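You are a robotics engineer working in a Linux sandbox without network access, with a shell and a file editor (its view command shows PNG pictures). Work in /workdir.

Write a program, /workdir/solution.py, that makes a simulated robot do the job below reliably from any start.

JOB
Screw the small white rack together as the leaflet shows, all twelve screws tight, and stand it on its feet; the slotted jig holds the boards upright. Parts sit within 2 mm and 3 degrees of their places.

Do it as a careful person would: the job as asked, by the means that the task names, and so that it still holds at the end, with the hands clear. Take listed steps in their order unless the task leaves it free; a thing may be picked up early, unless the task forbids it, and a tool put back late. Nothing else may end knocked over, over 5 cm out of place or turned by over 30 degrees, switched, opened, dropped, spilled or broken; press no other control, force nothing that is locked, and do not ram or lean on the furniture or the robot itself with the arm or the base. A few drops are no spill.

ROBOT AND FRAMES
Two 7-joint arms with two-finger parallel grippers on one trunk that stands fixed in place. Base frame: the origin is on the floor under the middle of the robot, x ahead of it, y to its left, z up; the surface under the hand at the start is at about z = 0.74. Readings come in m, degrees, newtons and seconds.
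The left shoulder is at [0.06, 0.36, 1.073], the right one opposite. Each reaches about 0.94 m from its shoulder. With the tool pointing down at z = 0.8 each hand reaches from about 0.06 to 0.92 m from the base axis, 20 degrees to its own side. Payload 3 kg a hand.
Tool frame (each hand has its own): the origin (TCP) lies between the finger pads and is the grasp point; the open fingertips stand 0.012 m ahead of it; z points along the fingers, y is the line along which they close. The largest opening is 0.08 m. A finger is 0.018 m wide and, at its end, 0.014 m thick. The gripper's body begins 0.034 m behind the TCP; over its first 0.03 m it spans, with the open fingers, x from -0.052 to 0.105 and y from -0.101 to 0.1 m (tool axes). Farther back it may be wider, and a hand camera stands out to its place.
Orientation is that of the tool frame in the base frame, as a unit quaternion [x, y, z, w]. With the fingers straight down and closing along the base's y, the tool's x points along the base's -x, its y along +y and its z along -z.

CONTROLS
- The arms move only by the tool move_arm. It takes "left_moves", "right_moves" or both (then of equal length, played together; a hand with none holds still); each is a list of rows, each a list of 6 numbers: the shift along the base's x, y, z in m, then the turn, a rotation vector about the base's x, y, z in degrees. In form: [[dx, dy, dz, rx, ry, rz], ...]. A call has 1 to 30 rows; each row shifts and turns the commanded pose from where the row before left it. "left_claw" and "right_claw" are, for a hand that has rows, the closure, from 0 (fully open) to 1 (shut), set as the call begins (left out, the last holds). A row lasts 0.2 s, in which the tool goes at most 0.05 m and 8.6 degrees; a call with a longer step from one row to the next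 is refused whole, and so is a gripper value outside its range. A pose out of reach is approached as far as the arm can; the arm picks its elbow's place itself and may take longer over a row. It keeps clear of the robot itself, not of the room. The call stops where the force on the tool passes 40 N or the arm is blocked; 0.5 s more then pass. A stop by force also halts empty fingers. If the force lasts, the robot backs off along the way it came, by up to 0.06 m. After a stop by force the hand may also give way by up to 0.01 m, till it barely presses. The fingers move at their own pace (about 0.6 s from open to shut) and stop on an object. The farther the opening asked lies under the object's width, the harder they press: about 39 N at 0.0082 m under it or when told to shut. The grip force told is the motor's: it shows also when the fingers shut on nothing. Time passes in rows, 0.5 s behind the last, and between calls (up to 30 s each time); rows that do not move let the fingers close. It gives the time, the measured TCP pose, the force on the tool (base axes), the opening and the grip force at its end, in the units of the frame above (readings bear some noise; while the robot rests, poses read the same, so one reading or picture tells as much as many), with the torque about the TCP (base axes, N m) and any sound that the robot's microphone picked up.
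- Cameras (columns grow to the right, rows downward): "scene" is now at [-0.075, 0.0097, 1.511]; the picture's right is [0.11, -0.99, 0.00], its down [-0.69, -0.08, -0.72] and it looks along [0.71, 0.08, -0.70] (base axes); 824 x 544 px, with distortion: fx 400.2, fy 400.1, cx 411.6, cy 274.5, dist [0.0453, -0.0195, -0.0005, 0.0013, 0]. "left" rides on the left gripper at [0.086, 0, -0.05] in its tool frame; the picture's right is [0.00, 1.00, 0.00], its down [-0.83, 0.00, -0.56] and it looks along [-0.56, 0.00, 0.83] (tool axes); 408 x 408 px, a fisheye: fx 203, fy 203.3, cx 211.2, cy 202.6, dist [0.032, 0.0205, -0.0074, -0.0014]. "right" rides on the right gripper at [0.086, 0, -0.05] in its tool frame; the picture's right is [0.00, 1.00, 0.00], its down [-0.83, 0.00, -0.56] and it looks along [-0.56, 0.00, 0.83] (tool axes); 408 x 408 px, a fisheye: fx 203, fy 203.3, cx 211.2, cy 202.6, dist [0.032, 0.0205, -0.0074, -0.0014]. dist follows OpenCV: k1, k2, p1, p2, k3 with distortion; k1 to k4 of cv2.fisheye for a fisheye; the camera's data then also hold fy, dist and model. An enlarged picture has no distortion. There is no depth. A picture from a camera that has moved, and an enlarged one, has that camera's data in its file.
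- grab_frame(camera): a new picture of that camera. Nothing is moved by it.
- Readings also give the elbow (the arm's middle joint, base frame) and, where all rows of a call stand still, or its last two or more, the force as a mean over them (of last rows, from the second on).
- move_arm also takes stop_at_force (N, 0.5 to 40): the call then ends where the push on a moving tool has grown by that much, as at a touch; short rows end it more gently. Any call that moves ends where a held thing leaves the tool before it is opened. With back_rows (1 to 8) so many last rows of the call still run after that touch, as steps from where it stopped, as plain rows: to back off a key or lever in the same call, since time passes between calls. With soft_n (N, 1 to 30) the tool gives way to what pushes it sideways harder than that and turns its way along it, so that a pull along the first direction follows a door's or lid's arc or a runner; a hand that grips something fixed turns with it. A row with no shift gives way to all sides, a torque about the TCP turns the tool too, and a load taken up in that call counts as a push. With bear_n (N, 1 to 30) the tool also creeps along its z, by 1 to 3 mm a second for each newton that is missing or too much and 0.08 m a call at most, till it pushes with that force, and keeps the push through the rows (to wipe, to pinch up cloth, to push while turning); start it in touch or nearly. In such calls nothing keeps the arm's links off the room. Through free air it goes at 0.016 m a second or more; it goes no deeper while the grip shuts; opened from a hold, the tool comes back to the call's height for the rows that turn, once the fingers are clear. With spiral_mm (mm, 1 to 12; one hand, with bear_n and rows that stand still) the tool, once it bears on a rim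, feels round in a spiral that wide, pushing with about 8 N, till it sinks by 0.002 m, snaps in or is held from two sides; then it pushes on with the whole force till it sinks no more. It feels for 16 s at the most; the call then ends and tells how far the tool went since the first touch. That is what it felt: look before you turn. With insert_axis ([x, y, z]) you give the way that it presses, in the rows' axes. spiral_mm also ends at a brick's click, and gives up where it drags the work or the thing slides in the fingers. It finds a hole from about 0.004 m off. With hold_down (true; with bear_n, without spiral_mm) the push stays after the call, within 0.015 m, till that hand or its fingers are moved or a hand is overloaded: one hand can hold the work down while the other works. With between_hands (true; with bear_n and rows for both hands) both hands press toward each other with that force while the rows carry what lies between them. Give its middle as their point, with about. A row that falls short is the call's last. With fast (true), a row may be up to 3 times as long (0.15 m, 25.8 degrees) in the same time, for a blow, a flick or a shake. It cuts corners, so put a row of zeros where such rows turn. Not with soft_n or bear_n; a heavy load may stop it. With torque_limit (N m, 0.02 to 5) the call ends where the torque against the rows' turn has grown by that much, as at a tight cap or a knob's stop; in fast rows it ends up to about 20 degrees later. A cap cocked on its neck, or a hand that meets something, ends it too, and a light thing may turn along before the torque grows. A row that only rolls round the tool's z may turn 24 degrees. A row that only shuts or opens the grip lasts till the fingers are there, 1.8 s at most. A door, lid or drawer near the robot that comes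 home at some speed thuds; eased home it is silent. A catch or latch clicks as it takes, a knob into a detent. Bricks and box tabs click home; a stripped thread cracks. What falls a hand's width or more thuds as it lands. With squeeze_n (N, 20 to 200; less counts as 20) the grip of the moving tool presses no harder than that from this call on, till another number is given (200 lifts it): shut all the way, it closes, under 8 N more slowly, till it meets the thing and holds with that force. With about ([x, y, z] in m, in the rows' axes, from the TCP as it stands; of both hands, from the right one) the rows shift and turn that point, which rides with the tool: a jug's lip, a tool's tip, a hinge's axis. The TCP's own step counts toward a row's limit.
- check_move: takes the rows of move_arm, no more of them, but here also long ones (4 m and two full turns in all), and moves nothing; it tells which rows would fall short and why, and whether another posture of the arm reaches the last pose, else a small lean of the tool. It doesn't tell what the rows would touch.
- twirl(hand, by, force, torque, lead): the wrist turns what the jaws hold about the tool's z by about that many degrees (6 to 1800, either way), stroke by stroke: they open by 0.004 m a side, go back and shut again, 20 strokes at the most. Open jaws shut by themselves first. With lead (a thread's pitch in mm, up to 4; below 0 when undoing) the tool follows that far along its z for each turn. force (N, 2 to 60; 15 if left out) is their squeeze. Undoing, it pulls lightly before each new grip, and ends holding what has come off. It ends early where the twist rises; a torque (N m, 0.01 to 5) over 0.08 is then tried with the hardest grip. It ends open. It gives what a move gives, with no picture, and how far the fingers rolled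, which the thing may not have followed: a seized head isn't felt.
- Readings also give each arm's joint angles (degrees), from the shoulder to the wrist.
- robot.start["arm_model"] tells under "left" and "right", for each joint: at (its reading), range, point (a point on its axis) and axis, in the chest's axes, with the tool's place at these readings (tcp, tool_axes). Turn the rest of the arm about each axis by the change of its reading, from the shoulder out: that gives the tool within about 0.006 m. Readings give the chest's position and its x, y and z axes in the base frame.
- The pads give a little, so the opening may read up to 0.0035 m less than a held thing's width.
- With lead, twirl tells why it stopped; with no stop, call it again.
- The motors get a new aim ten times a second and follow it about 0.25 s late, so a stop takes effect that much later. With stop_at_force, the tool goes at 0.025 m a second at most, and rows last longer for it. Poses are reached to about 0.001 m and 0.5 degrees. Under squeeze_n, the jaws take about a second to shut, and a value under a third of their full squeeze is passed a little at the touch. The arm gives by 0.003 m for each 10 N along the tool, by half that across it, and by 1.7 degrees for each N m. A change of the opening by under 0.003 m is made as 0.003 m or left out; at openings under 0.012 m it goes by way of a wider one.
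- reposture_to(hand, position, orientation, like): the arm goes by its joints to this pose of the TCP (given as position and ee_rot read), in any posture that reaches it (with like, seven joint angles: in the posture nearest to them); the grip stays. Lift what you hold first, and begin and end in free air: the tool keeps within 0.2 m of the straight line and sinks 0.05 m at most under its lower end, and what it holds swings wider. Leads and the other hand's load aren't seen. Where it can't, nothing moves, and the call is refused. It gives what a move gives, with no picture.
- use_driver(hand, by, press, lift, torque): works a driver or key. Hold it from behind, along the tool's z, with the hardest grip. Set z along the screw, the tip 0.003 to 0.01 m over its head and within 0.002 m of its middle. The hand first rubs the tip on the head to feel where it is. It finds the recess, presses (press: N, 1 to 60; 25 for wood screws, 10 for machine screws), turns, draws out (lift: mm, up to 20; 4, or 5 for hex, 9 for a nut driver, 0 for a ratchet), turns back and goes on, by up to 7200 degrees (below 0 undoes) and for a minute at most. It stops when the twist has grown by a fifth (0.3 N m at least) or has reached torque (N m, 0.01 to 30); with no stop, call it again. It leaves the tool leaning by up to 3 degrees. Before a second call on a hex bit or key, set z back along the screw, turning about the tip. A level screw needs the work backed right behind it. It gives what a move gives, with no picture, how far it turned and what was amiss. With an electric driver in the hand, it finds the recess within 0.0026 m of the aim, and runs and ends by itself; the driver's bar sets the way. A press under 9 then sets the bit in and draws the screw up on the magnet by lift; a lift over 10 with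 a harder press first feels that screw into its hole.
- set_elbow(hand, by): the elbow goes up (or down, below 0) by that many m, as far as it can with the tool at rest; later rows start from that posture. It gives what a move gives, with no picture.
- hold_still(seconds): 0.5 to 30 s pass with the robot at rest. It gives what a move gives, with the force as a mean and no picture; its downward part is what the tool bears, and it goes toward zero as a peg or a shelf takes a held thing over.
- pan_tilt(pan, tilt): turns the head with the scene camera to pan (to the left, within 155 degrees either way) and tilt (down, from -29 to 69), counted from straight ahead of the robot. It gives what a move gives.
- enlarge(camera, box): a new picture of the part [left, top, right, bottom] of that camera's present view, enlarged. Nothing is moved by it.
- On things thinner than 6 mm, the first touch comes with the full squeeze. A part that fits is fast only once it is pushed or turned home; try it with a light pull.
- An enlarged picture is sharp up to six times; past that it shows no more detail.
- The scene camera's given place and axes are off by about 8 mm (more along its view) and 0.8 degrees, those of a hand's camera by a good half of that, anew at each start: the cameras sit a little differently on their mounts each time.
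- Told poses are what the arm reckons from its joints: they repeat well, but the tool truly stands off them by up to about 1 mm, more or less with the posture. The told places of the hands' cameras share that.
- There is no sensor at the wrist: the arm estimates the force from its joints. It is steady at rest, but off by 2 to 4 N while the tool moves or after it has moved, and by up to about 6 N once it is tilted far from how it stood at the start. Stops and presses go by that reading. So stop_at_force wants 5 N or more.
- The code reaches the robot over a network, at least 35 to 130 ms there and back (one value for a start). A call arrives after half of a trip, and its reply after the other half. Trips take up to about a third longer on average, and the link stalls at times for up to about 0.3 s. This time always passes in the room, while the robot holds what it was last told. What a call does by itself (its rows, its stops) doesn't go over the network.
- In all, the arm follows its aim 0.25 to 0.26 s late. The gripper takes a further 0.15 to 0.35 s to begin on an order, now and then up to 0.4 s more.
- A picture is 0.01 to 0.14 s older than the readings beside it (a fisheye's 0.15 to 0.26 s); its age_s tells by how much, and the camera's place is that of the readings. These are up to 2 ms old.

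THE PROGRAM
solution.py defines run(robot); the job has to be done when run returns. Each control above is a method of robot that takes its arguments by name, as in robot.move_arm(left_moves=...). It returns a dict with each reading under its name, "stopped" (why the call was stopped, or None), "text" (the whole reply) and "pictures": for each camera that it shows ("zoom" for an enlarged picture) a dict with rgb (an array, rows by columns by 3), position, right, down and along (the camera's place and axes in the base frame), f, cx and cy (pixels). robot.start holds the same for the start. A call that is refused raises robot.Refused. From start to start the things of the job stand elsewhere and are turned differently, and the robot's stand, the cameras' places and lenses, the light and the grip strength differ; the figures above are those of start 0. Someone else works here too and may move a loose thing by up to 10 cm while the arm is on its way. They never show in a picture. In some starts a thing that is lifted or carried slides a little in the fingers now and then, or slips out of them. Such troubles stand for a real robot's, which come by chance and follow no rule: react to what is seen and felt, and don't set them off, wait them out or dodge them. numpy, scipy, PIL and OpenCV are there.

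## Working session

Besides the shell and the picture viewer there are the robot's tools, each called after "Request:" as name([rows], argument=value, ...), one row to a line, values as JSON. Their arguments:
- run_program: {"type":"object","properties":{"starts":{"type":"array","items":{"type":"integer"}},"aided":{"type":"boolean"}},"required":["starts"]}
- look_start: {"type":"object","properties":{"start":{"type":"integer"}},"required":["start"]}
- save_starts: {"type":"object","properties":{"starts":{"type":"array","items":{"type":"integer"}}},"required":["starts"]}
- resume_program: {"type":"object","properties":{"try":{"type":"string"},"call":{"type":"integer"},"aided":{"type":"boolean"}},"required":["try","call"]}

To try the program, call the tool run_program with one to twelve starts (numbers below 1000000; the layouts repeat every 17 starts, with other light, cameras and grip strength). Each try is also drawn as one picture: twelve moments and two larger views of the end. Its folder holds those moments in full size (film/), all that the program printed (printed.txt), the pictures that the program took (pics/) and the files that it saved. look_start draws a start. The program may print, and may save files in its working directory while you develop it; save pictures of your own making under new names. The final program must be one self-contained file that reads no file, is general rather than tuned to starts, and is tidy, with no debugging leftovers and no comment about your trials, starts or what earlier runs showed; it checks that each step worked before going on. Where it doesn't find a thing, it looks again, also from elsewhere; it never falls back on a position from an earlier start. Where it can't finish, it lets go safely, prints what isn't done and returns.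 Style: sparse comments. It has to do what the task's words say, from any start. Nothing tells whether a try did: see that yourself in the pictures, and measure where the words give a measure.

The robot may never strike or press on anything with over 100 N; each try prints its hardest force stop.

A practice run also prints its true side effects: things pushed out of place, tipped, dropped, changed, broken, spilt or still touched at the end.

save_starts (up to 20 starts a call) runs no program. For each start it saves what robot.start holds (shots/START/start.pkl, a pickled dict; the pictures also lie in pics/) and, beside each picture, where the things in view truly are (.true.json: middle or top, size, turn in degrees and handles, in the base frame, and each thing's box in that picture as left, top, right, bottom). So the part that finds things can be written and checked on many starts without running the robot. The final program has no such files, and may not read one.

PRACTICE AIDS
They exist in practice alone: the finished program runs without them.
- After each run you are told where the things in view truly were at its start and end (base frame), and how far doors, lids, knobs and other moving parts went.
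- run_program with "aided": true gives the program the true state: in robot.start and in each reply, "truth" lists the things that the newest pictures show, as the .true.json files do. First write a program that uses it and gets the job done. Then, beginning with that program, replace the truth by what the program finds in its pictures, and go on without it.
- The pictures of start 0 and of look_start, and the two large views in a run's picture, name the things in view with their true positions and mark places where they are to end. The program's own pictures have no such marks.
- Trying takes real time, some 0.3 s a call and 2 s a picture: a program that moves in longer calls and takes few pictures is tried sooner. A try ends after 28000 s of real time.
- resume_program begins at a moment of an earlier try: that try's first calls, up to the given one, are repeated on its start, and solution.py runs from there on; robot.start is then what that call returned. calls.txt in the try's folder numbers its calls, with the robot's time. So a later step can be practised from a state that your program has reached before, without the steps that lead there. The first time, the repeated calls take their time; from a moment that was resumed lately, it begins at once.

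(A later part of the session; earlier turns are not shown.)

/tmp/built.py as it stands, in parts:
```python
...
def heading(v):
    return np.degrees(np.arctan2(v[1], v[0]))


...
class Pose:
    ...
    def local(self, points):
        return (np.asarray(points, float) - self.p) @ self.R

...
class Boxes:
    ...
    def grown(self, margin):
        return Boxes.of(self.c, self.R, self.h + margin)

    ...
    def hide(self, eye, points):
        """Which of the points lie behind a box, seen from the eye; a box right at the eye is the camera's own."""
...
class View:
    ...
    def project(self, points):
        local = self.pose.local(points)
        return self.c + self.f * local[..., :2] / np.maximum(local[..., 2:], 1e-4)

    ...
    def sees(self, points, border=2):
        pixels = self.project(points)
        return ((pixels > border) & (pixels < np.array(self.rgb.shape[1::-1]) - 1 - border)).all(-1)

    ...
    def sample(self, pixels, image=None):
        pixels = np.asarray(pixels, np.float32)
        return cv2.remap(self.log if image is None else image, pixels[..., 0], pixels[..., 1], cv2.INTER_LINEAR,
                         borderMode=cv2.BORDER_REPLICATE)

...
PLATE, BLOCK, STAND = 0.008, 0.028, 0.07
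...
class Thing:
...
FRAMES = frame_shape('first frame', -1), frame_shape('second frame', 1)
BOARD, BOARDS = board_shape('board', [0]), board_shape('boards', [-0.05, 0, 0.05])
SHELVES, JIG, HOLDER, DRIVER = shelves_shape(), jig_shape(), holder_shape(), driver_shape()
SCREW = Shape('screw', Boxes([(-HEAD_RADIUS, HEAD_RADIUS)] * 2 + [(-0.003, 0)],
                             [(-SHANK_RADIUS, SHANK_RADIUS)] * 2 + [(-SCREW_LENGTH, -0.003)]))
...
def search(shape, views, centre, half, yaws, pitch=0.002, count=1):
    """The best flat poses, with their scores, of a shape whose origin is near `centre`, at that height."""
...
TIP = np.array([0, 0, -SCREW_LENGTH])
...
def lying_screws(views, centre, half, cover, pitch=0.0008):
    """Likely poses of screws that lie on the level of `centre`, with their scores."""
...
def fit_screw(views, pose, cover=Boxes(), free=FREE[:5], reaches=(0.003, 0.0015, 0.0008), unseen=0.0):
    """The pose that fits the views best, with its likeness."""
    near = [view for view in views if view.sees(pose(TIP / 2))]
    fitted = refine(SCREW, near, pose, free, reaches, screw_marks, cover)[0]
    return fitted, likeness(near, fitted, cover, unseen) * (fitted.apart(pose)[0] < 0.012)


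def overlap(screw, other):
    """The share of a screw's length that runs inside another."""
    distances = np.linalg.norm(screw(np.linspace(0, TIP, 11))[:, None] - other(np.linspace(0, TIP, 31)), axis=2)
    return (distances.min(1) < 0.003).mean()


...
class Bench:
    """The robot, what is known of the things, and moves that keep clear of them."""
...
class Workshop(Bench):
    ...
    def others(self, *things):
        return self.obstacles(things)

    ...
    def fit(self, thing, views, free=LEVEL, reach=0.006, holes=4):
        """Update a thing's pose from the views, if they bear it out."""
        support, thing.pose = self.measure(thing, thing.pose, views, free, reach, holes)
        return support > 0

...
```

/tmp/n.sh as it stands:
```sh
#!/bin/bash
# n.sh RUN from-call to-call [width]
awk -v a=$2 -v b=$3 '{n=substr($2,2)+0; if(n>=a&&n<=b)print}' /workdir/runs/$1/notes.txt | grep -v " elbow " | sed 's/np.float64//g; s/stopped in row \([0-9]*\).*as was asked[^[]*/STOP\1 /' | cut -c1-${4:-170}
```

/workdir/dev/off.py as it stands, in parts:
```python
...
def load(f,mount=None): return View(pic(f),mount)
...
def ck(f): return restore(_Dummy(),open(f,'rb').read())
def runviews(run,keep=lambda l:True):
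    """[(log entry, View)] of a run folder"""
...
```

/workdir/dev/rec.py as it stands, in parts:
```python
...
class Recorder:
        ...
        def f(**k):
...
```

View /tmp/a.png

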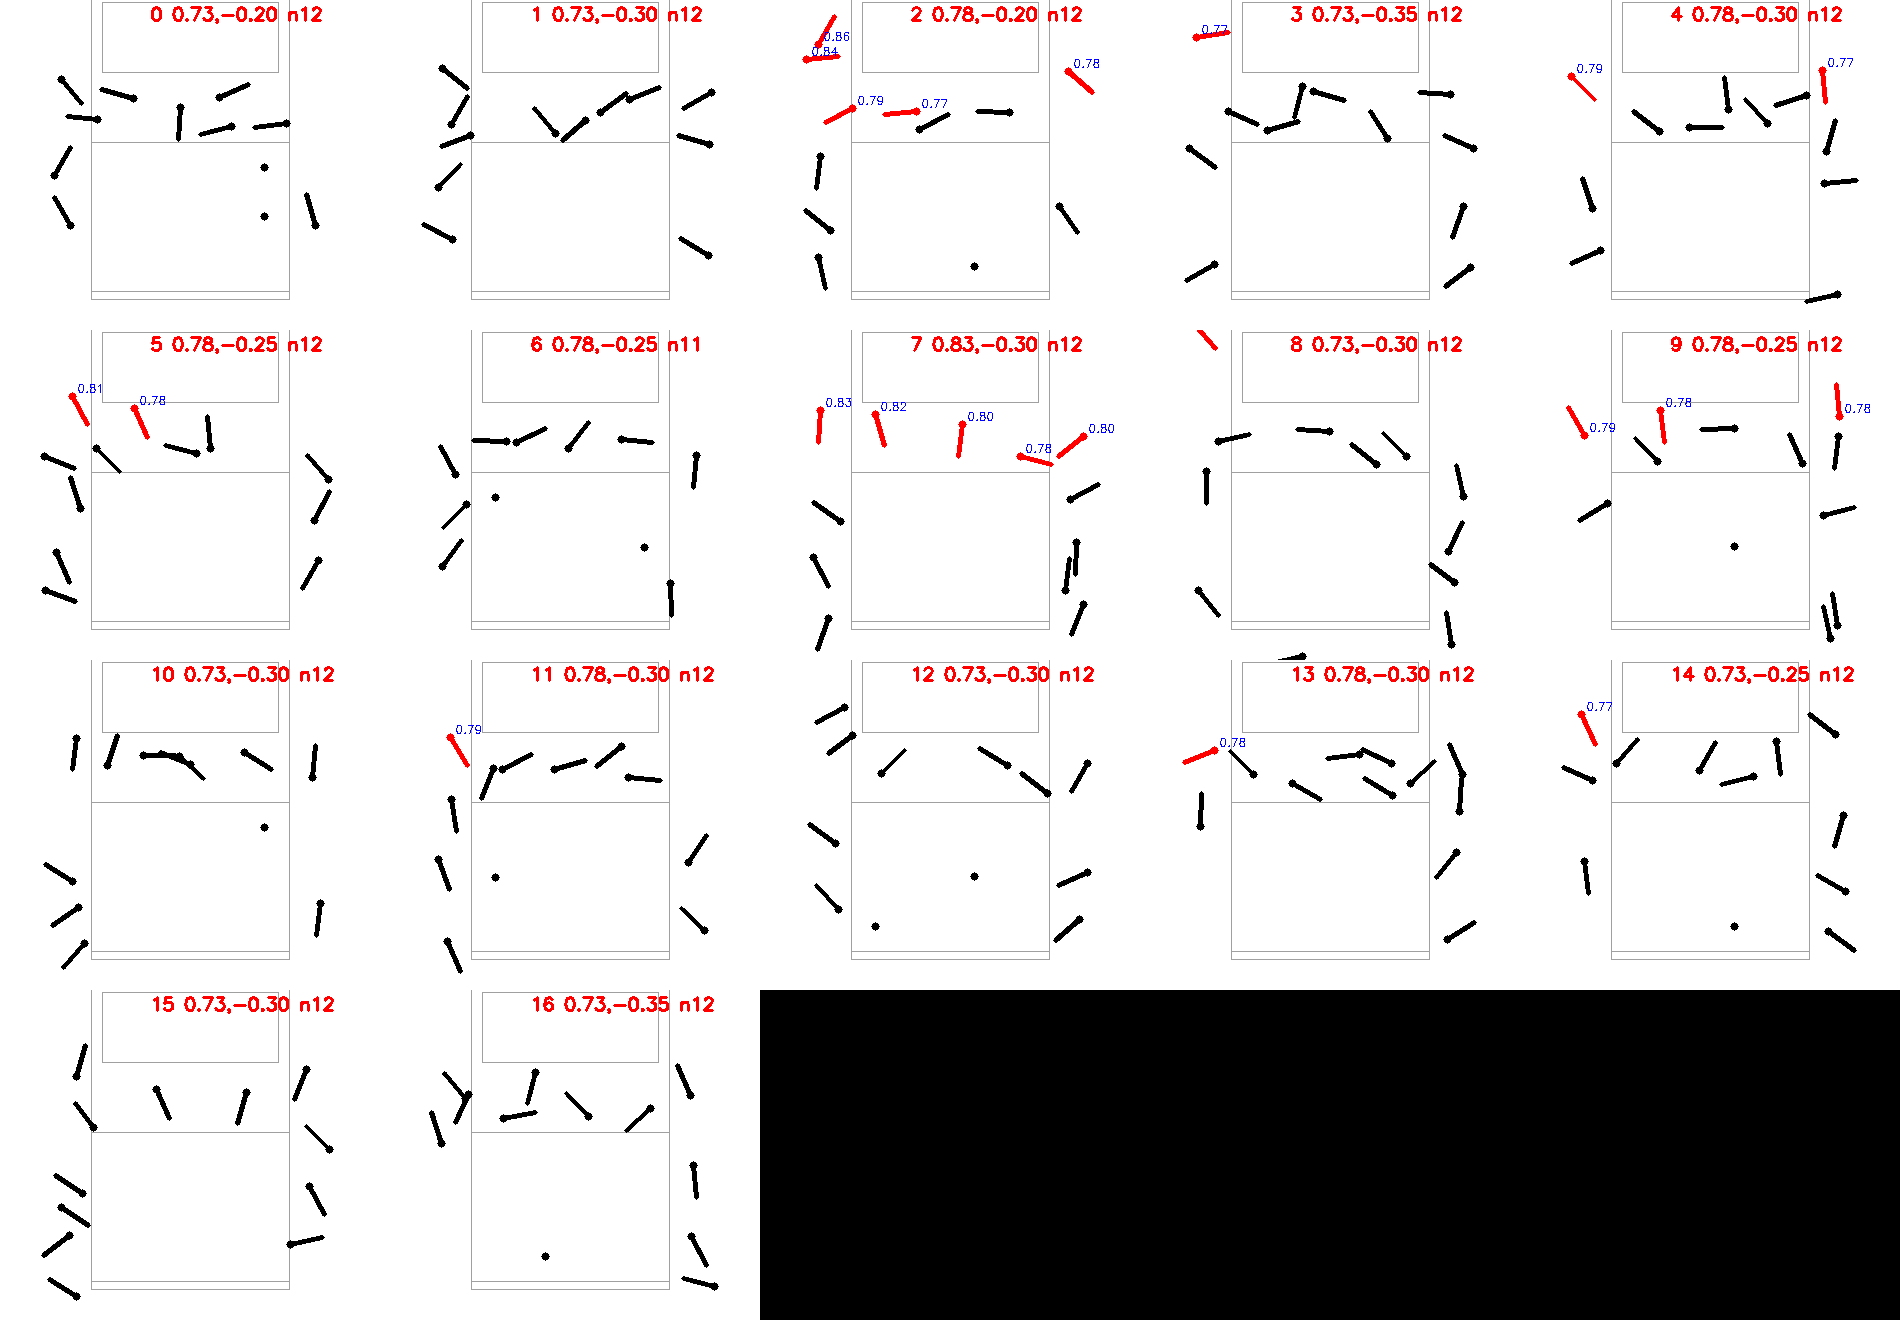

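```bash
cd /workdir; /tmp/n.sh 050_start55 190 270 300 | grep -v "edges\|holes\|pivoted\|shifts" | head -40; echo ....; /tmp/n.sh 050_start55 1100 1420 200 | grep "screws\|stroke\|raked\|cost\|pinch\|again\|spot\|width\|down" | head -50
```

```text
 265.3 #190 spot 0.7 [0. 0. 0.] 0
 269.5 #194 down [-0.6313 -0.6307  1.4098]
 271.9 #196 width 0.0066
 281.7 #204 spot 0.97 [1.6771 0.9164 0.    ] -1
 281.7 #204 laid
 281.7 #204 cost False 4.6 [0.008 0.046 0.012]
 281.7 #204 pinch [[0.0, -7.0, 9.0], [-18.0, 16.0, 13.0]] 0
 293.0 #208 spot 0.64 [ 1.6462 -2.019   0.    ] 0
 294.7 #209 the right arm fell short by 15 mm, 1 degrees; trying again
 331.8 #248 screws 12 [((-0.146), (-0.118), (0.005), 102), ((-0.016), (-0.106), (0.005), -16), ((-0.073), (-0.051), (0.032), -6), ((-0.12), (-0.05), (0.032), 15), ((0.059), (-0.102), (0.005), -173), ((-0.045), (-0.104), (0.005), -84), ((-0.034), (0.011), (0.032), -1), ((0.012), (0.019), (0.012), -94
 331.8 #248 cost False 6.2 [0.007 0.045 0.012]
 331.8 #248 pinch [[3.0, -9.0, 9.0], [-15.0, 14.0, 12.0]] 0
 365.1 #250 spot 0.79 [ 0.6188 -1.5357  0.    ] 0
 369.6 #254 down [-0.6699 -0.0935  0.7875]
 372.9 #256 width 0.0062
 381.1 #263 spot 1.0 [ 4.5859 -0.2454  0.    ] 9
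 381.1 #263 laid
 381.1 #263 cost False 6.4 [0.012 0.019 0.012]
 381.1 #263 pinch [[0.0, -14.0, 9.0], [-2.0, 16.0, 11.0]] 180
 390.2 #266 spot 0.45 [-0.333   0.9731  0.    ] 1
 390.2 #266 the screw is not where it was; trying again
....
1547.2 #1116 cost False 13.8 [-0.039 -0.093  0.012]
1547.2 #1116 pinch [[8.0, -14.0, 2.0], [7.0, 16.0, 6.0]] -90
1564.7 #1119 spot 0.7 [0. 0. 0.] 0
1567.6 #1122 down [-0.5354 -0.8558  1.1969]
1571.1 #1124 width 0.0
1571.1 #1124 the fingers missed the screw; trying again
1582.8 #1142 screws 1 [((-0.095), (-0.093), (0.01), 178)]
1582.8 #1142 cost False 11.2 [-0.095 -0.093  0.01 ]
1582.8 #1142 pinch [[-7.0, -14.0, 3.0], [-8.0, 16.0, 7.0]] 90
1608.5 #1144 spot 0.23 [-0.5946 -5.2563  0.    ] -9
1608.5 #1144 the screw is not where it was; trying again
1644.0 #1181 screws 1 [((0.016), (0.391), (0.045), -84)]
1644.0 #1181 stroke 24.9 13 [0.016 0.391 0.045]
1703.2 #1195 raked None
1715.2 #1206 down STOP5 [-0.2583 -0.4774 54.7727] [ 0.6 -2.1 -4.6]
1771.8 #1246 screws 1 [((-0.047), (0.355), (0.005), -112)]
1771.8 #1246 no screw is within reach; trying again
1832.6 #1282 screws 1 [((-0.047), (0.355), (0.006), -113)]
1832.6 #1282 no screw is within reach; trying again
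1870.0 #1298 screws 1 [((-0.063), (-0.092), (0.009), -180)]
1870.0 #1298 cost False 14.6 [-0.063 -0.092  0.009]
1870.0 #1298 pinch [[-8.0, -14.0, 5.0], [-7.0, 16.0, 10.0]] 89
1895.9 #1300 spot 0.38 [-0.9454 -4.4528  0.    ] 344
1895.9 #1300 the screw is not where it was; trying again
1934.3 #1341 screws 1 [((-0.047), (0.355), (0.005), -112)]
1934.3 #1341 no screw is within reach; trying again
1997.7 #1379 screws 1 [((-0.047), (0.355), (0.005), -112)]
1997.7 #1379 no screw is within reach; trying again
2036.3 #1396 screws 1 [((0.065), (-0.082), (0.017), -9)]
2036.3 #1396 cost False 14.1 [ 0.065 -0.082  0.017]
2036.3 #1396 pinch [[-7.0, 8.0, 9.0], [-13.0, -20.0, 16.0]] 66
2053.7 #1398 spot 0.07 [-1.1777 -2.3121  0.    ] -5
```

```bash
cd /workdir; cat > /tmp/scan.py <<'E'
exec(open('/workdir/dev/off.py').read())
import re
Bench.note=lambda *a:None
SH={s.name:s for s in (*FRAMES,JIG,HOLDER,DRIVER,BOARD,SHELVES,SCREW)}
def scans(run):
    """(n, job, views, truth screw centres) for each scan"""
    ns=[int(x.split()[1][1:]) for x in open(run+'/notes.txt') if re.search(r'#\d+ screws \d',x)]
    L=pickle.load(open(f'{run}/log.pkl','rb'))
    for n in ns:
        i=max(k for k,l in enumerate(L) if l['n']<=n); k=i
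        while k>0 and L[k-1]['cam']=='right' and L[k]['n']-L[k-1]['n']<=4 and L[k]['t']-L[k-1]['t']<40 and i-k<27 and len(L[k-1]['things'])==len(L[i]['things']): k-=1
        yield n,L[k]['n'],L[k:i+1]
def setup(run,a,n):
    V=runviews(run,lambda l:a<=l['n']<=n); V=[(l,v) for l,v in V if v.pose.p[2]>0.95]
    l=V[-1][0]; j=ck(run+'/ck_3.pkl'); old={t.shape.name:t.shape for t in j.things}; old.update(SH)
    j.things=[Thing(old[nm],Pose(p,R)) for nm,p,R in l['things'] if nm not in('backdrop',) and nm in old]
    j.holder=[t for t in j.things if t.shape is HOLDER][0]; j.jig=[t for t in j.things if t.shape is JIG][0]
    T={tuple(t['centre']) for l,v in V for t in l['truth'] or [] if t['name']=='black screw' and 'size' in t and t['centre'][2]<0.8}
    views=[v for l,v in V]; j.left.held=j.right.held=None; j.fit(j.holder,views[:12],reach=0.008)
    return j,views,np.array(list(T)).reshape(-1,3)
def tone(views,pose,cover):
    pts=pose(-Z*np.array([0.001,0.004,0.009,0.014,0.019,0.024])[:,None]); out=[]
    for v in views:
        ok=v.sees(pts)&~cover.hide(v.pose.p,pts)
        if ok.sum()>=4:
            c=v.sample(v.project(pts[ok])[None])[0]; out.append(np.r_[np.median(c.mean(1)),np.median(c[:,0]-c[:,2]),np.median(v.log[::4,::4].mean(2))])
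    return (np.mean(out,0) if out else np.zeros(3)),len(out)
if __name__=='__main__' and len(sys.argv)>1:
  run=glob.glob('/workdir/runs/'+sys.argv[1])[0]; want=list(map(int,sys.argv[2].split(',')))
  for n,a,_ in scans(run):
    if n not in want: continue
    j,views,T=setup(run,a,n); holder=j.holder.pose; cover=j.others(*j.screws).grown([0.0012,0.0012,-0.001])
    areas=[(holder.p+Z*h,half) for h,half in ((0,(0.24,0.24)),(PLATE,(0.15,0.1)),(BLOCK,(0.15,0.1)))]
    fits=[fit_screw(views,pose,cover) for area in areas for pose,_ in lying_screws(views,*area,cover)]
    print('scan',n,len(views),'truth',len(T)); found=[]
    for pose,score in sorted(fits,key=lambda f:-f[1]):
        if score<0.5 or any(overlap(pose,o)>0.5 for o in found): continue
        found.append(pose); d=np.linalg.norm(T-pose(TIP/2),axis=1).min() if len(T) else 1
        t,k=tone(views,pose,cover)
        print('  ','REAL' if d<0.006 else 'phan',round(score,2),holder.local(pose.p).round(3),round(heading(-pose.R[:,2])),(t-[t[2],0,0]).round(2),k)
    for c in T:
        if all(np.linalg.norm(c-p(TIP/2))>0.006 for p in found): print('   MISSED',holder.local(c).round(3))
E
timeout 500 python /tmp/scan.py 050_start53 376,402,1218,1423,1954
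```

```text
scan 376 24 truth 12
   REAL 1.0 [ 0.025 -0.055  0.013] 91 [-1.39  0.62  4.72] 11
   REAL 1.0 [-0.119 -0.052  0.03 ] -13 [-1.41  0.42  4.75] 6
   REAL 1.0 [-0.073 -0.049  0.032] -10 [-1.39  0.44  4.73] 10
   REAL 1.0 [-0.078  0.012  0.032] 10 [-1.49  0.58  4.75] 11
   REAL 1.0 [-0.115  0.011  0.029] 9 [-1.4   0.5   4.75] 9
   REAL 1.0 [0.018 0.049 0.014] 88 [-1.52  0.59  4.82] 10
   REAL 1.0 [-0.032  0.011  0.032] 9 [-1.51  0.58  4.76] 14
   REAL 0.97 [-0.06  -0.101  0.007] -147 [-1.46  0.44  4.66] 3
   REAL 0.97 [ 0.062 -0.108  0.007] -127 [-1.31  0.68  4.67] 7
   REAL 0.96 [-0.077 -0.019  0.032] -8 [-1.42  0.5   4.75] 10
   phan 0.76 [-0.103 -0.094  0.018] 178 [-1.95  0.61  4.75] 1
   REAL 0.69 [0.086 0.119 0.005] -31 [-1.29  0.46  4.84] 8
   phan 0.59 [-0.061 -0.094  0.015] 7 [-1.64  0.51  4.76] 2
   phan 0.58 [-0.127 -0.091  0.004] -1 [-1.94  0.6   4.75] 1
   MISSED [-0.115 -0.022  0.024]
scan 402 12 truth 12
   REAL 1.0 [-0.118 -0.051  0.031] -16 [-1.61  0.49  4.88] 5
   REAL 0.99 [ 0.025 -0.055  0.014] 88 [-1.38  0.68  4.7 ] 8
   REAL 0.99 [-0.033  0.011  0.031] 9 [-1.52  0.59  4.79] 11
   REAL 0.98 [0.001 0.072 0.013] 61 [-1.33  0.39  4.89] 7
   REAL 0.96 [-0.073 -0.049  0.032] -10 [-1.48  0.54  4.76] 8
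   REAL 0.95 [-0.115  0.011  0.03 ] 9 [-1.41  0.49  4.88] 5
   REAL 0.94 [ 0.062 -0.108  0.008] -127 [-1.29  0.67  4.71] 7
   REAL 0.93 [-0.079  0.013  0.031] 11 [-1.65  0.53  4.87] 8
   REAL 0.92 [-0.077 -0.019  0.031] -8 [-1.54  0.56  4.78] 8
   REAL 0.92 [-0.06  -0.101  0.008] -145 [-1.28  0.34  4.71] 4
   MISSED [0.098 0.112 0.005]
   MISSED [-0.115 -0.022  0.025]
scan 1218 12 truth 1
   phan 0.75 [-0.102 -0.093  0.009] 178 [-1.85  0.67  4.87] 2
   phan 0.64 [ 0.069 -0.088  0.03 ] 3 [-1.67  0.67  4.84] 3
   phan 0.6 [-0.093 -0.094  0.012] -179 [-1.74  0.47  4.87] 2
   phan 0.59 [-0.071 -0.094  0.013] -179 [-1.64  0.49  4.87] 2
   phan 0.58 [ 0.089 -0.091  0.038] 174 [-1.66  0.67  4.84] 3
   phan 0.53 [ 0.1   -0.083  0.013] 177 [-1.67  0.67  4.84] 3
   MISSED [0.095 0.109 0.004]
scan 1423 12 truth 1
   phan 0.78 [-0.087 -0.094  0.01 ] 174 [-1.63  0.52  4.76] 1
   phan 0.69 [-0.047 -0.094  0.022] 0 [-1.58  0.58  4.73] 2
   phan 0.64 [ 0.063 -0.089  0.039] 0 [-1.57  0.65  4.73] 2
   phan 0.62 [-0.022 -0.093  0.011] -180 [-1.7   0.62  4.73] 2
   phan 0.59 [-0.018 -0.094  0.02 ] -176 [-0.96  0.55  4.62] 4
   phan 0.58 [-0.007 -0.091  0.006] -177 [-1.6   0.62  4.73] 2
   MISSED [0.162 0.092 0.004]
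scan 1954 24 truth 1
   phan 0.76 [-0.13  -0.093  0.011] -2 [-1.89  0.66  4.76] 1
   phan 0.71 [-0.071 -0.092  0.014] -173 [-1.57  0.57  4.76] 1
   phan 0.66 [ 0.069 -0.087  0.031] 3 [-1.55  0.63  4.77] 2
   phan 0.61 [-0.051 -0.092  0.011] -180 [-1.57  0.7   4.76] 1
   phan 0.52 [-0.025 -0.094  0.021] -179 [-1.02  0.61  4.63] 4
   MISSED [0.168 0.057 0.004]
```

```bash
cd /workdir; wc -l src/*.py; cat dev/full.sh; cat dev/ed.py; cat src/a_geometry.py src/b_arm.py
```

```text
   203 src/a_geometry.py
   255 src/b_arm.py
    56 src/c_view.py
   125 src/d_shapes.py
   195 src/e_find.py
   111 src/e_screws.py
   221 src/f_bench.py
   166 src/g_stock.py
   223 src/h_parts.py
    62 src/h_tool.py
   507 src/i_screws.py
   183 src/j_driving.py
   157 src/k_rack.py
  2464 total
#!/bin/bash
# full.sh [ck first-step [last-step]] : dev build that runs the steps with checkpoints
cd /workdir
dev/b.sh $1 <<EOT
def run(robot):
    j=restore(robot,CK) if 'CK' in globals() else fresh(robot,Builder)
    def go():
        steps=j.steps()
        for k in range(${2:-0},${3:-14}):
            name,step,tries=steps[k]; j.robot.tag=f's{k}'; j.note('STEP',k,name,'cpu',round(time.process_time()),'wall',time.strftime('%H:%M:%S'))
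            j.persist(step,tries=tries)
            checkpoint(j,k+1)
        print('DONE')
    guarded(j,go)
EOT
import glob
def F(f): return glob.glob(f'/workdir/src/{f}*.py')[0]
def sub(f,a,b):
    f=F(f); s=open(f).read(); assert s.count(a)==1,(f,a[:60],s.count(a)); open(f,'w').write(s.replace(a,b))
def between(f,a,z,b):
    f=F(f); s=open(f).read(); assert s.count(a)==1,(f,a,s.count(a)); i=s.index(a); j=s.index(z,i+1) if z else len(s); open(f,'w').write(s[:i]+b+s[j:])
"""Assemble the desk rack: boards into the jig, frames on top, twelve screws, then stand it up."""
import contextlib
import itertools

import cv2
import numpy as np
from scipy.optimize import least_squares
from scipy.spatial.transform import Rotation

X, Y, Z = np.eye(3)


class Trouble(Exception):
    """A step did not work out."""


class Bump(Trouble):
    """A move was stopped or fell short."""


class Lost(Trouble):
    """The held thing left the fingers."""


class Failure(Exception):
    """A step that the job needs has failed for good."""


# ---------------------------------------------------------------- geometry

def unit(v):
    v = np.asarray(v, float)
    return v / np.linalg.norm(v, axis=-1, keepdims=True)


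def wrap(degrees, period=360):
    return (degrees + period / 2) % period - period / 2


def whole_steps(values, step):
    return np.round(values / step - 0.05 * np.sign(values)) * step


def spin(degrees):
    return Rotation.from_rotvec(np.asarray(degrees, float), degrees=True).as_matrix()


def spin_of(matrix):
    return Rotation.from_matrix(matrix).as_rotvec(degrees=True)


def spin_between(a, b):
    axis = np.cross(unit(a), unit(b))
    sine = np.linalg.norm(axis)
    return spin(axis / max(sine, 1e-12) * np.degrees(np.arctan2(sine, unit(a) @ unit(b))))


def heading(v):
    return np.degrees(np.arctan2(v[1], v[0]))


def level(yaw):
    return np.array([np.cos(np.radians(yaw)), np.sin(np.radians(yaw)), 0.0])


def attitude(yaw=0, tilt=0, roll=0):
    """Fingers down, pitched toward the heading; with roll 0 the camera is on the near side."""
    return spin(Z * yaw) @ spin(-Y * tilt) @ np.diag([-1.0, 1, -1]) @ spin(Z * roll)


class Pose:
    def __init__(self, p=(0, 0, 0), R=None):
        self.p = np.array(p, float)
        self.R = np.eye(3) if R is None else np.array(R, float)

    @staticmethod
    def flat(x, y, z, yaw):
        return Pose((x, y, z), spin(Z * yaw))

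    @staticmethod
    def holding(local, place, R):
        """The pose with axes R that has its point `local` at `place`."""
        return Pose(np.asarray(place) - R @ np.asarray(local), R)

    def __call__(self, points):
        return self.p + np.asarray(points, float) @ self.R.T

    def __matmul__(self, other):
        return Pose(self(other.p), self.R @ other.R)

    def __add__(self, shift):
        return Pose(self.p + shift, self.R)

    def __sub__(self, shift):
        return Pose(self.p - shift, self.R)

    @property
    def yaw(self):
        return heading(self.R[:, 0])

    def local(self, points):
        return (np.asarray(points, float) - self.p) @ self.R

    def inverse(self):
        return Pose(-self.p @ self.R, self.R.T)

    def at_height(self, z):
        return Pose((self.p[0], self.p[1], z), self.R)

    def turned(self, R, about=None):
        about = self.p if about is None else about
        return Pose(about + R @ (self.p - about), R @ self.R)

    def back(self, distance):
        return self - self.R[:, 2] * distance

    def nudged(self, six):
        """Shifted (m) and turned (degrees) in its own axes."""
        return self @ Pose(six[:3], spin(six[3:]))

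    def apart(self, other):
        return np.linalg.norm(other.p - self.p), np.linalg.norm(spin_of(other.R @ self.R.T))

    def toward(self, other, step, turn, about=(0, 0, 0)):
        """Poses on the way to another; the own point `about` goes straight."""
        start, end, twist = self(about), other(about), spin_of(other.R @ self.R.T)
        angle = np.linalg.norm(twist)
        way = np.linalg.norm(end - start) + np.radians(angle) * np.linalg.norm(about)
        count = max(1, int(np.ceil(max(way / step, angle / turn))))
        return [Pose.holding(about, start + (end - start) * k, spin(twist * k) @ self.R)
                for k in np.arange(1, count + 1) / count]


class Boxes:
    """Oriented boxes: middles, axes and half sizes."""

    def __init__(self, *spans):
        spans = np.array(spans, float).reshape(-1, 3, 2)
        self.c, self.h = spans.mean(2), np.ptp(spans, axis=2) / 2
        self.R = np.tile(np.eye(3), (len(spans), 1, 1))

    @staticmethod
    def of(c, R, h):
        boxes = Boxes()
        boxes.c, boxes.R, boxes.h = c, R, h
        return boxes

    def __add__(self, other):
        return Boxes.of(*(np.concatenate([getattr(self, k), getattr(other, k)]) for k in 'cRh'))

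    def at(self, pose):
        return Boxes.of(pose(self.c), pose.R @ self.R, self.h)

    def grown(self, margin):
        return Boxes.of(self.c, self.R, self.h + margin)

    def near(self, point, distance):
        outside = np.maximum(abs(np.einsum('bki,bk->bi', self.R, point - self.c)) - self.h, 0)
        keep = np.linalg.norm(outside, axis=1) < distance
        return Boxes.of(self.c[keep], self.R[keep], self.h[keep])

    def corners(self):
        signs = np.array(list(itertools.product((-1, 1), repeat=3)))
        return (self.c[:, None] + np.einsum('bij,bkj->bki', self.R, self.h[:, None] * signs)).reshape(-1, 3)

    def gap(self, other):
        """A lower bound of the distance to the other boxes, by separating axes."""
        if not len(self.c) or not len(other.c):
            return 1.0
        C = np.einsum('aki,bkj->abij', self.R, other.R)
        t = np.einsum('aki,abk->abi', self.R, other.c[None] - self.c[:, None])
        A, ha, hb = abs(C), self.h[:, None], other.h[None]
        gaps = np.maximum((abs(t) - ha - (A * hb[:, :, None]).sum(3)).max(2),
                          (abs((C * t[..., None]).sum(2)) - hb - (A * ha[..., None]).sum(2)).max(2))
        a, b = np.nonzero(gaps < 0.03)
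        if len(a):
            C, A, t, ha, hb = C[a, b], A[a, b], t[a, b, :, None], self.h[a, :, None], other.h[b, None]
            i, j = [1, 2, 0], [2, 0, 1]
            cross = (abs(t[:, j] * C[:, i] - t[:, i] * C[:, j]) - ha[:, i] * A[:, j] - ha[:, j] * A[:, i]
                     - hb[..., i] * A[..., j] - hb[..., j] * A[..., i])
            sine = np.sqrt(np.maximum(1 - C * C, 0))
            cross = np.where(sine > 0.02, cross / np.maximum(sine, 0.02), -1)
            gaps[a, b] = np.maximum(gaps[a, b], cross.max((1, 2)))
        return gaps.min()

    def edges(self):
        """Each edge as its two ends and the outward normals of its two faces."""
        found = []
        for c, R, h in zip(self.c, self.R, self.h):
            for axis, s, t in itertools.product(range(3), (-1, 1), (-1, 1)):
                i, j = (axis + 1) % 3, (axis + 2) % 3
                middle = c + s * h[i] * R[:, i] + t * h[j] * R[:, j]
                found.append([middle - h[axis] * R[:, axis], middle + h[axis] * R[:, axis], s * R[:, i], t * R[:, j]])
        return np.array(found)

    def hide(self, eye, points):
        """Which of the points lie behind a box, seen from the eye; a box right at the eye is the camera's own."""
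        start = np.einsum('bki,bk->bi', self.R, eye - self.c)[None]
        way = np.einsum('bki,nk->nbi', self.R, points - eye)
        way = np.where(abs(way) < 1e-9, 1e-9, way)
        near, far = (-self.h + 3e-4 - start) / way, (self.h - 3e-4 - start) / way
        enter, leave = np.minimum(near, far).max(2), np.maximum(near, far).min(2)
        return ((enter < leave) & (enter < 1) & (enter * np.linalg.norm(way, axis=2) > 0.015)).any(1)


# ---------------------------------------------------------------- the arms

JOINT_RANGE = np.array([[-164, 164], [-99, 99], [-164, 164], [38, 174], [-164, 164], [-33, 179], [-209, 119.0]])
UPPER_ARM, FOREARM, WRIST = np.array([[0.0825, 0, 0.316], [-0.0825, 0, 0.384], [-0.088, 0, 0.207]])
FINGERTIP = 0.012
SHUT, OPEN = 0.0003, 0.08
CAMERA = Pose((0.0863, 0, -0.0506), spin(-Y * 34.24) @ spin(Z * 90))
HAND = Boxes([(-0.022, 0.022), (-0.104, 0.104), (-0.07, -0.0355)],
             [(-0.029, 0.029), (-0.104, 0.104), (-0.15, -0.07)],
             [(-0.053, -0.02), (-0.018, 0.018), (-0.084, -0.044)],
             [(0.02, 0.085), (-0.009, 0.009), (-0.1, -0.068)],
             [(-0.046, 0.046), (-0.046, 0.046), (-0.3, -0.11)]
             ) + Boxes([(-0.0135, 0.0135), (-0.0135, 0.0135), (-0.026, -0.004)]).at(CAMERA)
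FINGER = Boxes([(-0.009, 0.009), (0, 0.0148), (-0.006, FINGERTIP)],
               [(-0.01, 0.01), (0, 0.02), (-0.016, -0.006)],
               [(-0.0105, 0.0105), (0, 0.026), (-0.034, -0.016)])


def fingers(width):
    middles = FINGER.c + Y * width / 2
    return Boxes.of(middles, FINGER.R, FINGER.h) + Boxes.of(middles * [1, -1, 1], FINGER.R, FINGER.h)


def reach_down(R):
    """How far the fingers reach below the TCP in this attitude."""
    return -fingers(0).at(Pose(R=R)).corners()[:, 2].min()


def turn_z(angle):
    c, s, zero = np.cos(angle), np.sin(angle), np.zeros_like(angle)
    return np.stack([c, -s, zero, s, c, zero, zero, zero, zero + 1], -1).reshape(np.shape(angle) + (3, 3))


def turn_y(angle):
    c, s, zero = np.cos(angle), np.sin(angle), np.zeros_like(angle)
    return np.stack([c, zero, s, zero, zero + 1, zero, -s, zero, c], -1).reshape(np.shape(angle) + (3, 3))


class Linkage:
    """Kinematics of one arm; sign is +1 for the right one."""

    def __init__(self, sign):
        self.sign = sign
        self.shoulder = np.array([0.06, -0.36 * sign, 1.073])

    def frames(self, joints):
        q, s = np.radians(joints), self.sign
        upper = turn_z(s * q[0]) @ turn_y(q[1]) @ turn_z(s * q[2])
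        fore = upper @ turn_y(q[3])
        last = fore @ turn_z(s * q[4]) @ turn_y(q[5])
        elbow = self.shoulder + upper @ UPPER_ARM
        wrist = elbow + fore @ FOREARM
        return (Pose(wrist, fore), Pose(wrist, fore @ turn_z(s * q[4])), Pose(wrist, last),
                Pose(wrist + last @ WRIST, last @ turn_z(s * q[6])))

    def boxes(self, joints):
        fore, tube, last, _ = self.frames(joints)
        side = sorted(self.sign * np.array([-0.06, 0.125]))
        return (Boxes([(-0.06, 0.15), (-0.08, 0.08), (-0.45, -0.22)]).at(fore)
                + Boxes([(-0.058, 0.058), side, (-0.24, 0.04)], [(-0.04, 0.04), side, (0.04, 0.055)]).at(tube)
                + Boxes([(-0.09, 0.05), (-0.05, 0.05), (-0.05, 0.055)]).at(last))

    def postures(self, pose, margin=4):
        """All joint sets that reach the pose, one for each step of the last joint."""
        s, q7 = self.sign, np.radians(np.arange(-208, 119, 1.0))
        last = pose.R @ turn_z(-s * q7)
        back = np.einsum('nij,ni->nj', last, self.shoulder - pose.p + last @ WRIST)
        a, b = np.linalg.norm(UPPER_ARM), np.linalg.norm(FOREARM)
        cosine = ((back * back).sum(1) - a * a - b * b) / (2 * a * b)
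        q4 = np.arccos(np.clip(cosine, -1, 1)) + np.arcsin(UPPER_ARM[0] / a) - np.arcsin(FOREARM[0] / b)
        seen = -FOREARM - turn_y(-q4) @ UPPER_ARM
        share = seen[:, 2] / np.hypot(back[:, 0], back[:, 2])
        good = (abs(cosine) < 1) & (abs(share) < 1)
        q7, last, back, q4, seen, share = (v[good] for v in (q7, last, back, q4, seen, share))
        found = []
        for branch in (1, -1):
            q6 = np.arctan2(-back[:, 0], back[:, 2]) + branch * np.arccos(share)
            u = np.einsum('nij,nj->ni', turn_y(q6), back)
            q5 = np.arctan2(seen[:, 1], seen[:, 0]) - np.arctan2(u[:, 1], u[:, 0])
            upper = last @ turn_y(-q6) @ turn_z(-q5) @ turn_y(-q4)
            for e in (1, -1):
                found.append(np.c_[s * np.arctan2(e * upper[:, 1, 2], e * upper[:, 0, 2]),
                                   e * np.arccos(np.clip(upper[:, 2, 2], -1, 1)),
                                   s * np.arctan2(e * upper[:, 2, 1], -e * upper[:, 2, 0]), q4, s * q5, q6, q7])
        joints = np.degrees(np.vstack(found))
        joints[:, :6] = wrap(joints[:, :6])
        return joints[((joints > JOINT_RANGE[:, 0] + margin) & (joints < JOINT_RANGE[:, 1] - margin)).all(1)]

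    def easy(self, pose, margin=4):
        """The posture with the elbow up and the wrist unflipped, or None."""
        joints = self.postures(pose, margin)
        # With the upper arm upright, the first joint can stand in for the third.
        twist = np.radians(joints[:, 2])
        upright = (abs(joints[:, 1] * np.sin(twist)) < 0.6) & (abs(joints[:, 1]) < 5)
        joints[upright, :3] = np.c_[wrap(joints[:, 0] + joints[:, 2]), joints[:, 1] * np.cos(twist), 0 * twist][upright]
        joints = joints[(abs(joints[:, 4]) < 75) & (abs(joints[:, 2]) < 50) & (abs(joints[:, 0]) < 75)]
        return joints[(joints[:, 2] ** 2 + 0.1 * joints[:, 4] ** 2).argmin()] if len(joints) else None

    def roomy(self, pose):
        """Postures far from the joints' limits and from a straight wrist, the best first."""
        joints = self.postures(pose)
        slack = np.minimum(joints - JOINT_RANGE[:, 0], JOINT_RANGE[:, 1] - joints)
        cost = ((np.maximum(30 - slack, 0) ** 2).sum(1) + np.maximum(30 - joints[:, 5], 0) ** 2
                + 0.1 * joints[:, 2] ** 2 + 0.05 * joints[:, 0] ** 2)
        return joints[cost.argsort()]

    def nearest(self, pose, start):
        joints = self.postures(pose, 1)
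        return joints[((joints - start) ** 2).sum(1).argmin()] if len(joints) else None


class Arm:
    def __init__(self, bench, side):
        self.bench, self.side = bench, side
        self.links = Linkage(1 if side == 'right' else -1)
        self.mount = CAMERA
        self.held, self.grip, self.held_width, self.taken = None, Pose(), 0.0, Pose()
        self.offset = np.zeros(3)
        self.aim = self.told

    def reading(self, name):
        return self.bench.state[f'{self.side}_{name}']

    @property
    def told(self):
        return Pose(self.offset + self.reading('position'), Rotation.from_quat(self.reading('ee_rot')).as_matrix())

    @property
    def joints(self):
        return np.array(self.reading('joint angles'))

    @property
    def flipped(self):
        return abs(self.joints[4]) > 85 or abs(self.joints[2]) > 60

    @property
    def width(self):
        return self.reading('grip_width')

    @property
    def force(self):
        return np.array(self.reading('ft_force'))

    def hand(self, pose, width=None, load=True):
        load = self.held.shape.solid.at(self.grip) if self.held and load else Boxes()
        return (HAND + fingers(self.width if width is None else width) + load).at(pose)

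    def carrying(self, pose):
        """The tool pose that puts the held thing at a pose."""
        return pose @ self.grip.inverse()

    def check_hold(self):
        """Keep the held thing's pose up to date; one that has slipped out is taken to have dropped straight down."""
        thing = self.held
        if thing:
            thing.pose = self.told @ self.grip
            if self.width < 0.55 * self.held_width:
                self.held, thing.pose = None, Pose(thing.pose.p, self.taken.R).at_height(self.taken.p[2])
                raise Lost(f'the {thing.shape.name} slipped from the {self.side} hand')

    def hold(self, thing, tool):
        self.held, self.grip, self.held_width, self.taken = thing, tool.inverse() @ thing.pose, self.width, thing.pose

    def take(self, thing, width):
        """Shut the fingers on a thing that is so wide."""
        opening = self.width
        for rest in (1, 5):
            self.move(width=0, rest=rest, squeeze_n=200)
            if -0.004 < self.width - width < 0.002:
                return self.hold(thing, self.told)
        missed = Trouble(f'the fingers missed the {thing.shape.name} (opening {self.width * 1000:.1f} mm)')
        self.move(width=opening, rest=5)
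        self.back_off(-self.aim.R[:, 2] * 0.05, step=0.012)
        raise missed

    def release(self, width):
        self.check_hold()
        self.held = None
        self.move(width=width)

    def body(self):
        return self.hand(self.told) + self.links.boxes(self.joints)

    def move(self, *poses, width=None, step=0.045, turn=8.0, rest=0, about=(0, 0, 0), feel=False, **options):
        """Go through the poses. With `feel`, a stop is told instead of raised."""
        path = [self.aim]
        for pose in poses:
            path += path[-1].toward(pose, step, turn, about)
        rows = [[*map(float, b.p - a.p), *map(float, spin_of(b.R @ a.R.T))] for a, b in zip(path, path[1:])]
        rows += [[0.0] * 6] * max(rest, 0 if rows else 1)
        if width is not None:
            options[f'{self.side}_claw'] = float(np.clip(1 - width / OPEN, 0, 1))
        for first in range(0, len(rows), 30):
            stopped = self.bench.call('move_arm', **{f'{self.side}_moves': rows[first:first + 30]}, **options)['stopped']
            self.aim = self.told if stopped or 'bear_n' in options else path[min(first + 30, len(path) - 1)]
            self.check_hold()
            if stopped:
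                if feel:
                    return stopped
                raise Bump(stopped)
        distance, angle = self.aim.apart(self.told)
        if not feel and (distance > 0.012 or angle > 5):
            self.aim = self.told
            raise Bump(f'the {self.side} arm fell short by {distance * 1000:.0f} mm, {angle:.0f} degrees')
        return None

    def settle(self, goal, about=(0, 0, 0), tries=2):
        """Close in on a pose by the steady camera data; the arm goes in steps of 1 mm and half a degree."""
        for _ in range(tries):
            now = self.exact()
            twist = whole_steps(spin_of(goal.R @ now.R.T), 0.5)
            shift = whole_steps(goal(about) - now.turned(spin(twist))(about), 0.001)
            if not twist.any() and not shift.any():
                return
            self.move(self.aim.turned(spin(twist)) + shift, step=0.01, rest=2)

    def back_off(self, shift, **options):
        """Leave a contact, where the commanded pose has run ahead of the tool."""
        self.move(self.aim + shift, feel=True, **options)
        self.aim = self.told

    def raise_elbow(self):
        """A wrist that straightens flips over unless the elbow is up."""
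        easy = self.links.easy(self.aim)
        if easy is not None and abs(self.joints - easy)[[2, 4]].min() > 10:
            before = self.joints
            self.bench.call('set_elbow', hand=self.side, by=0.3)
            self.bench.note('elbow', before, self.joints, easy, (self.told.p - self.aim.p) * 1e3)
            self.check_hold()

    def reposture(self, pose, joints):
        reply = self.bench.call('reposture_to', hand=self.side, position=(pose.p - self.offset).tolist(),
                                orientation=Rotation.from_matrix(pose.R).as_quat().tolist(), like=joints.tolist())
        self.aim = self.told
        self.check_hold()
        if reply['stopped']:
            raise Bump(reply['stopped'])

    def look(self, points, pad=8):
        """An enlarged picture of the hand camera that takes in the points."""
        lens = self.bench.lens[self.side]
        local = (self.told @ self.mount).local(np.reshape(points, (-1, 3)))
        radius = np.hypot(local[:, 0], local[:, 1]) + 1e-9
        angle = np.minimum(np.arctan2(radius, local[:, 2]), 1.2)
        angle *= 1 + sum(k * angle ** (2 * n + 2) for n, k in enumerate(lens['dist']))
        pixels = np.array([lens['cx'], lens['cy']]) + lens['f'] * local[:, :2] * (angle / radius)[:, None]
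        view = View(self.bench.enlarge(self.side, pixels, pad), self.mount)
        self.offset += view.tool.p - self.told.p
        return view

    def exact(self):
        """The tool's pose by the camera's data, which are steadier than the readings."""
        return self.look(self.told(Z * FINGERTIP)).tool
```

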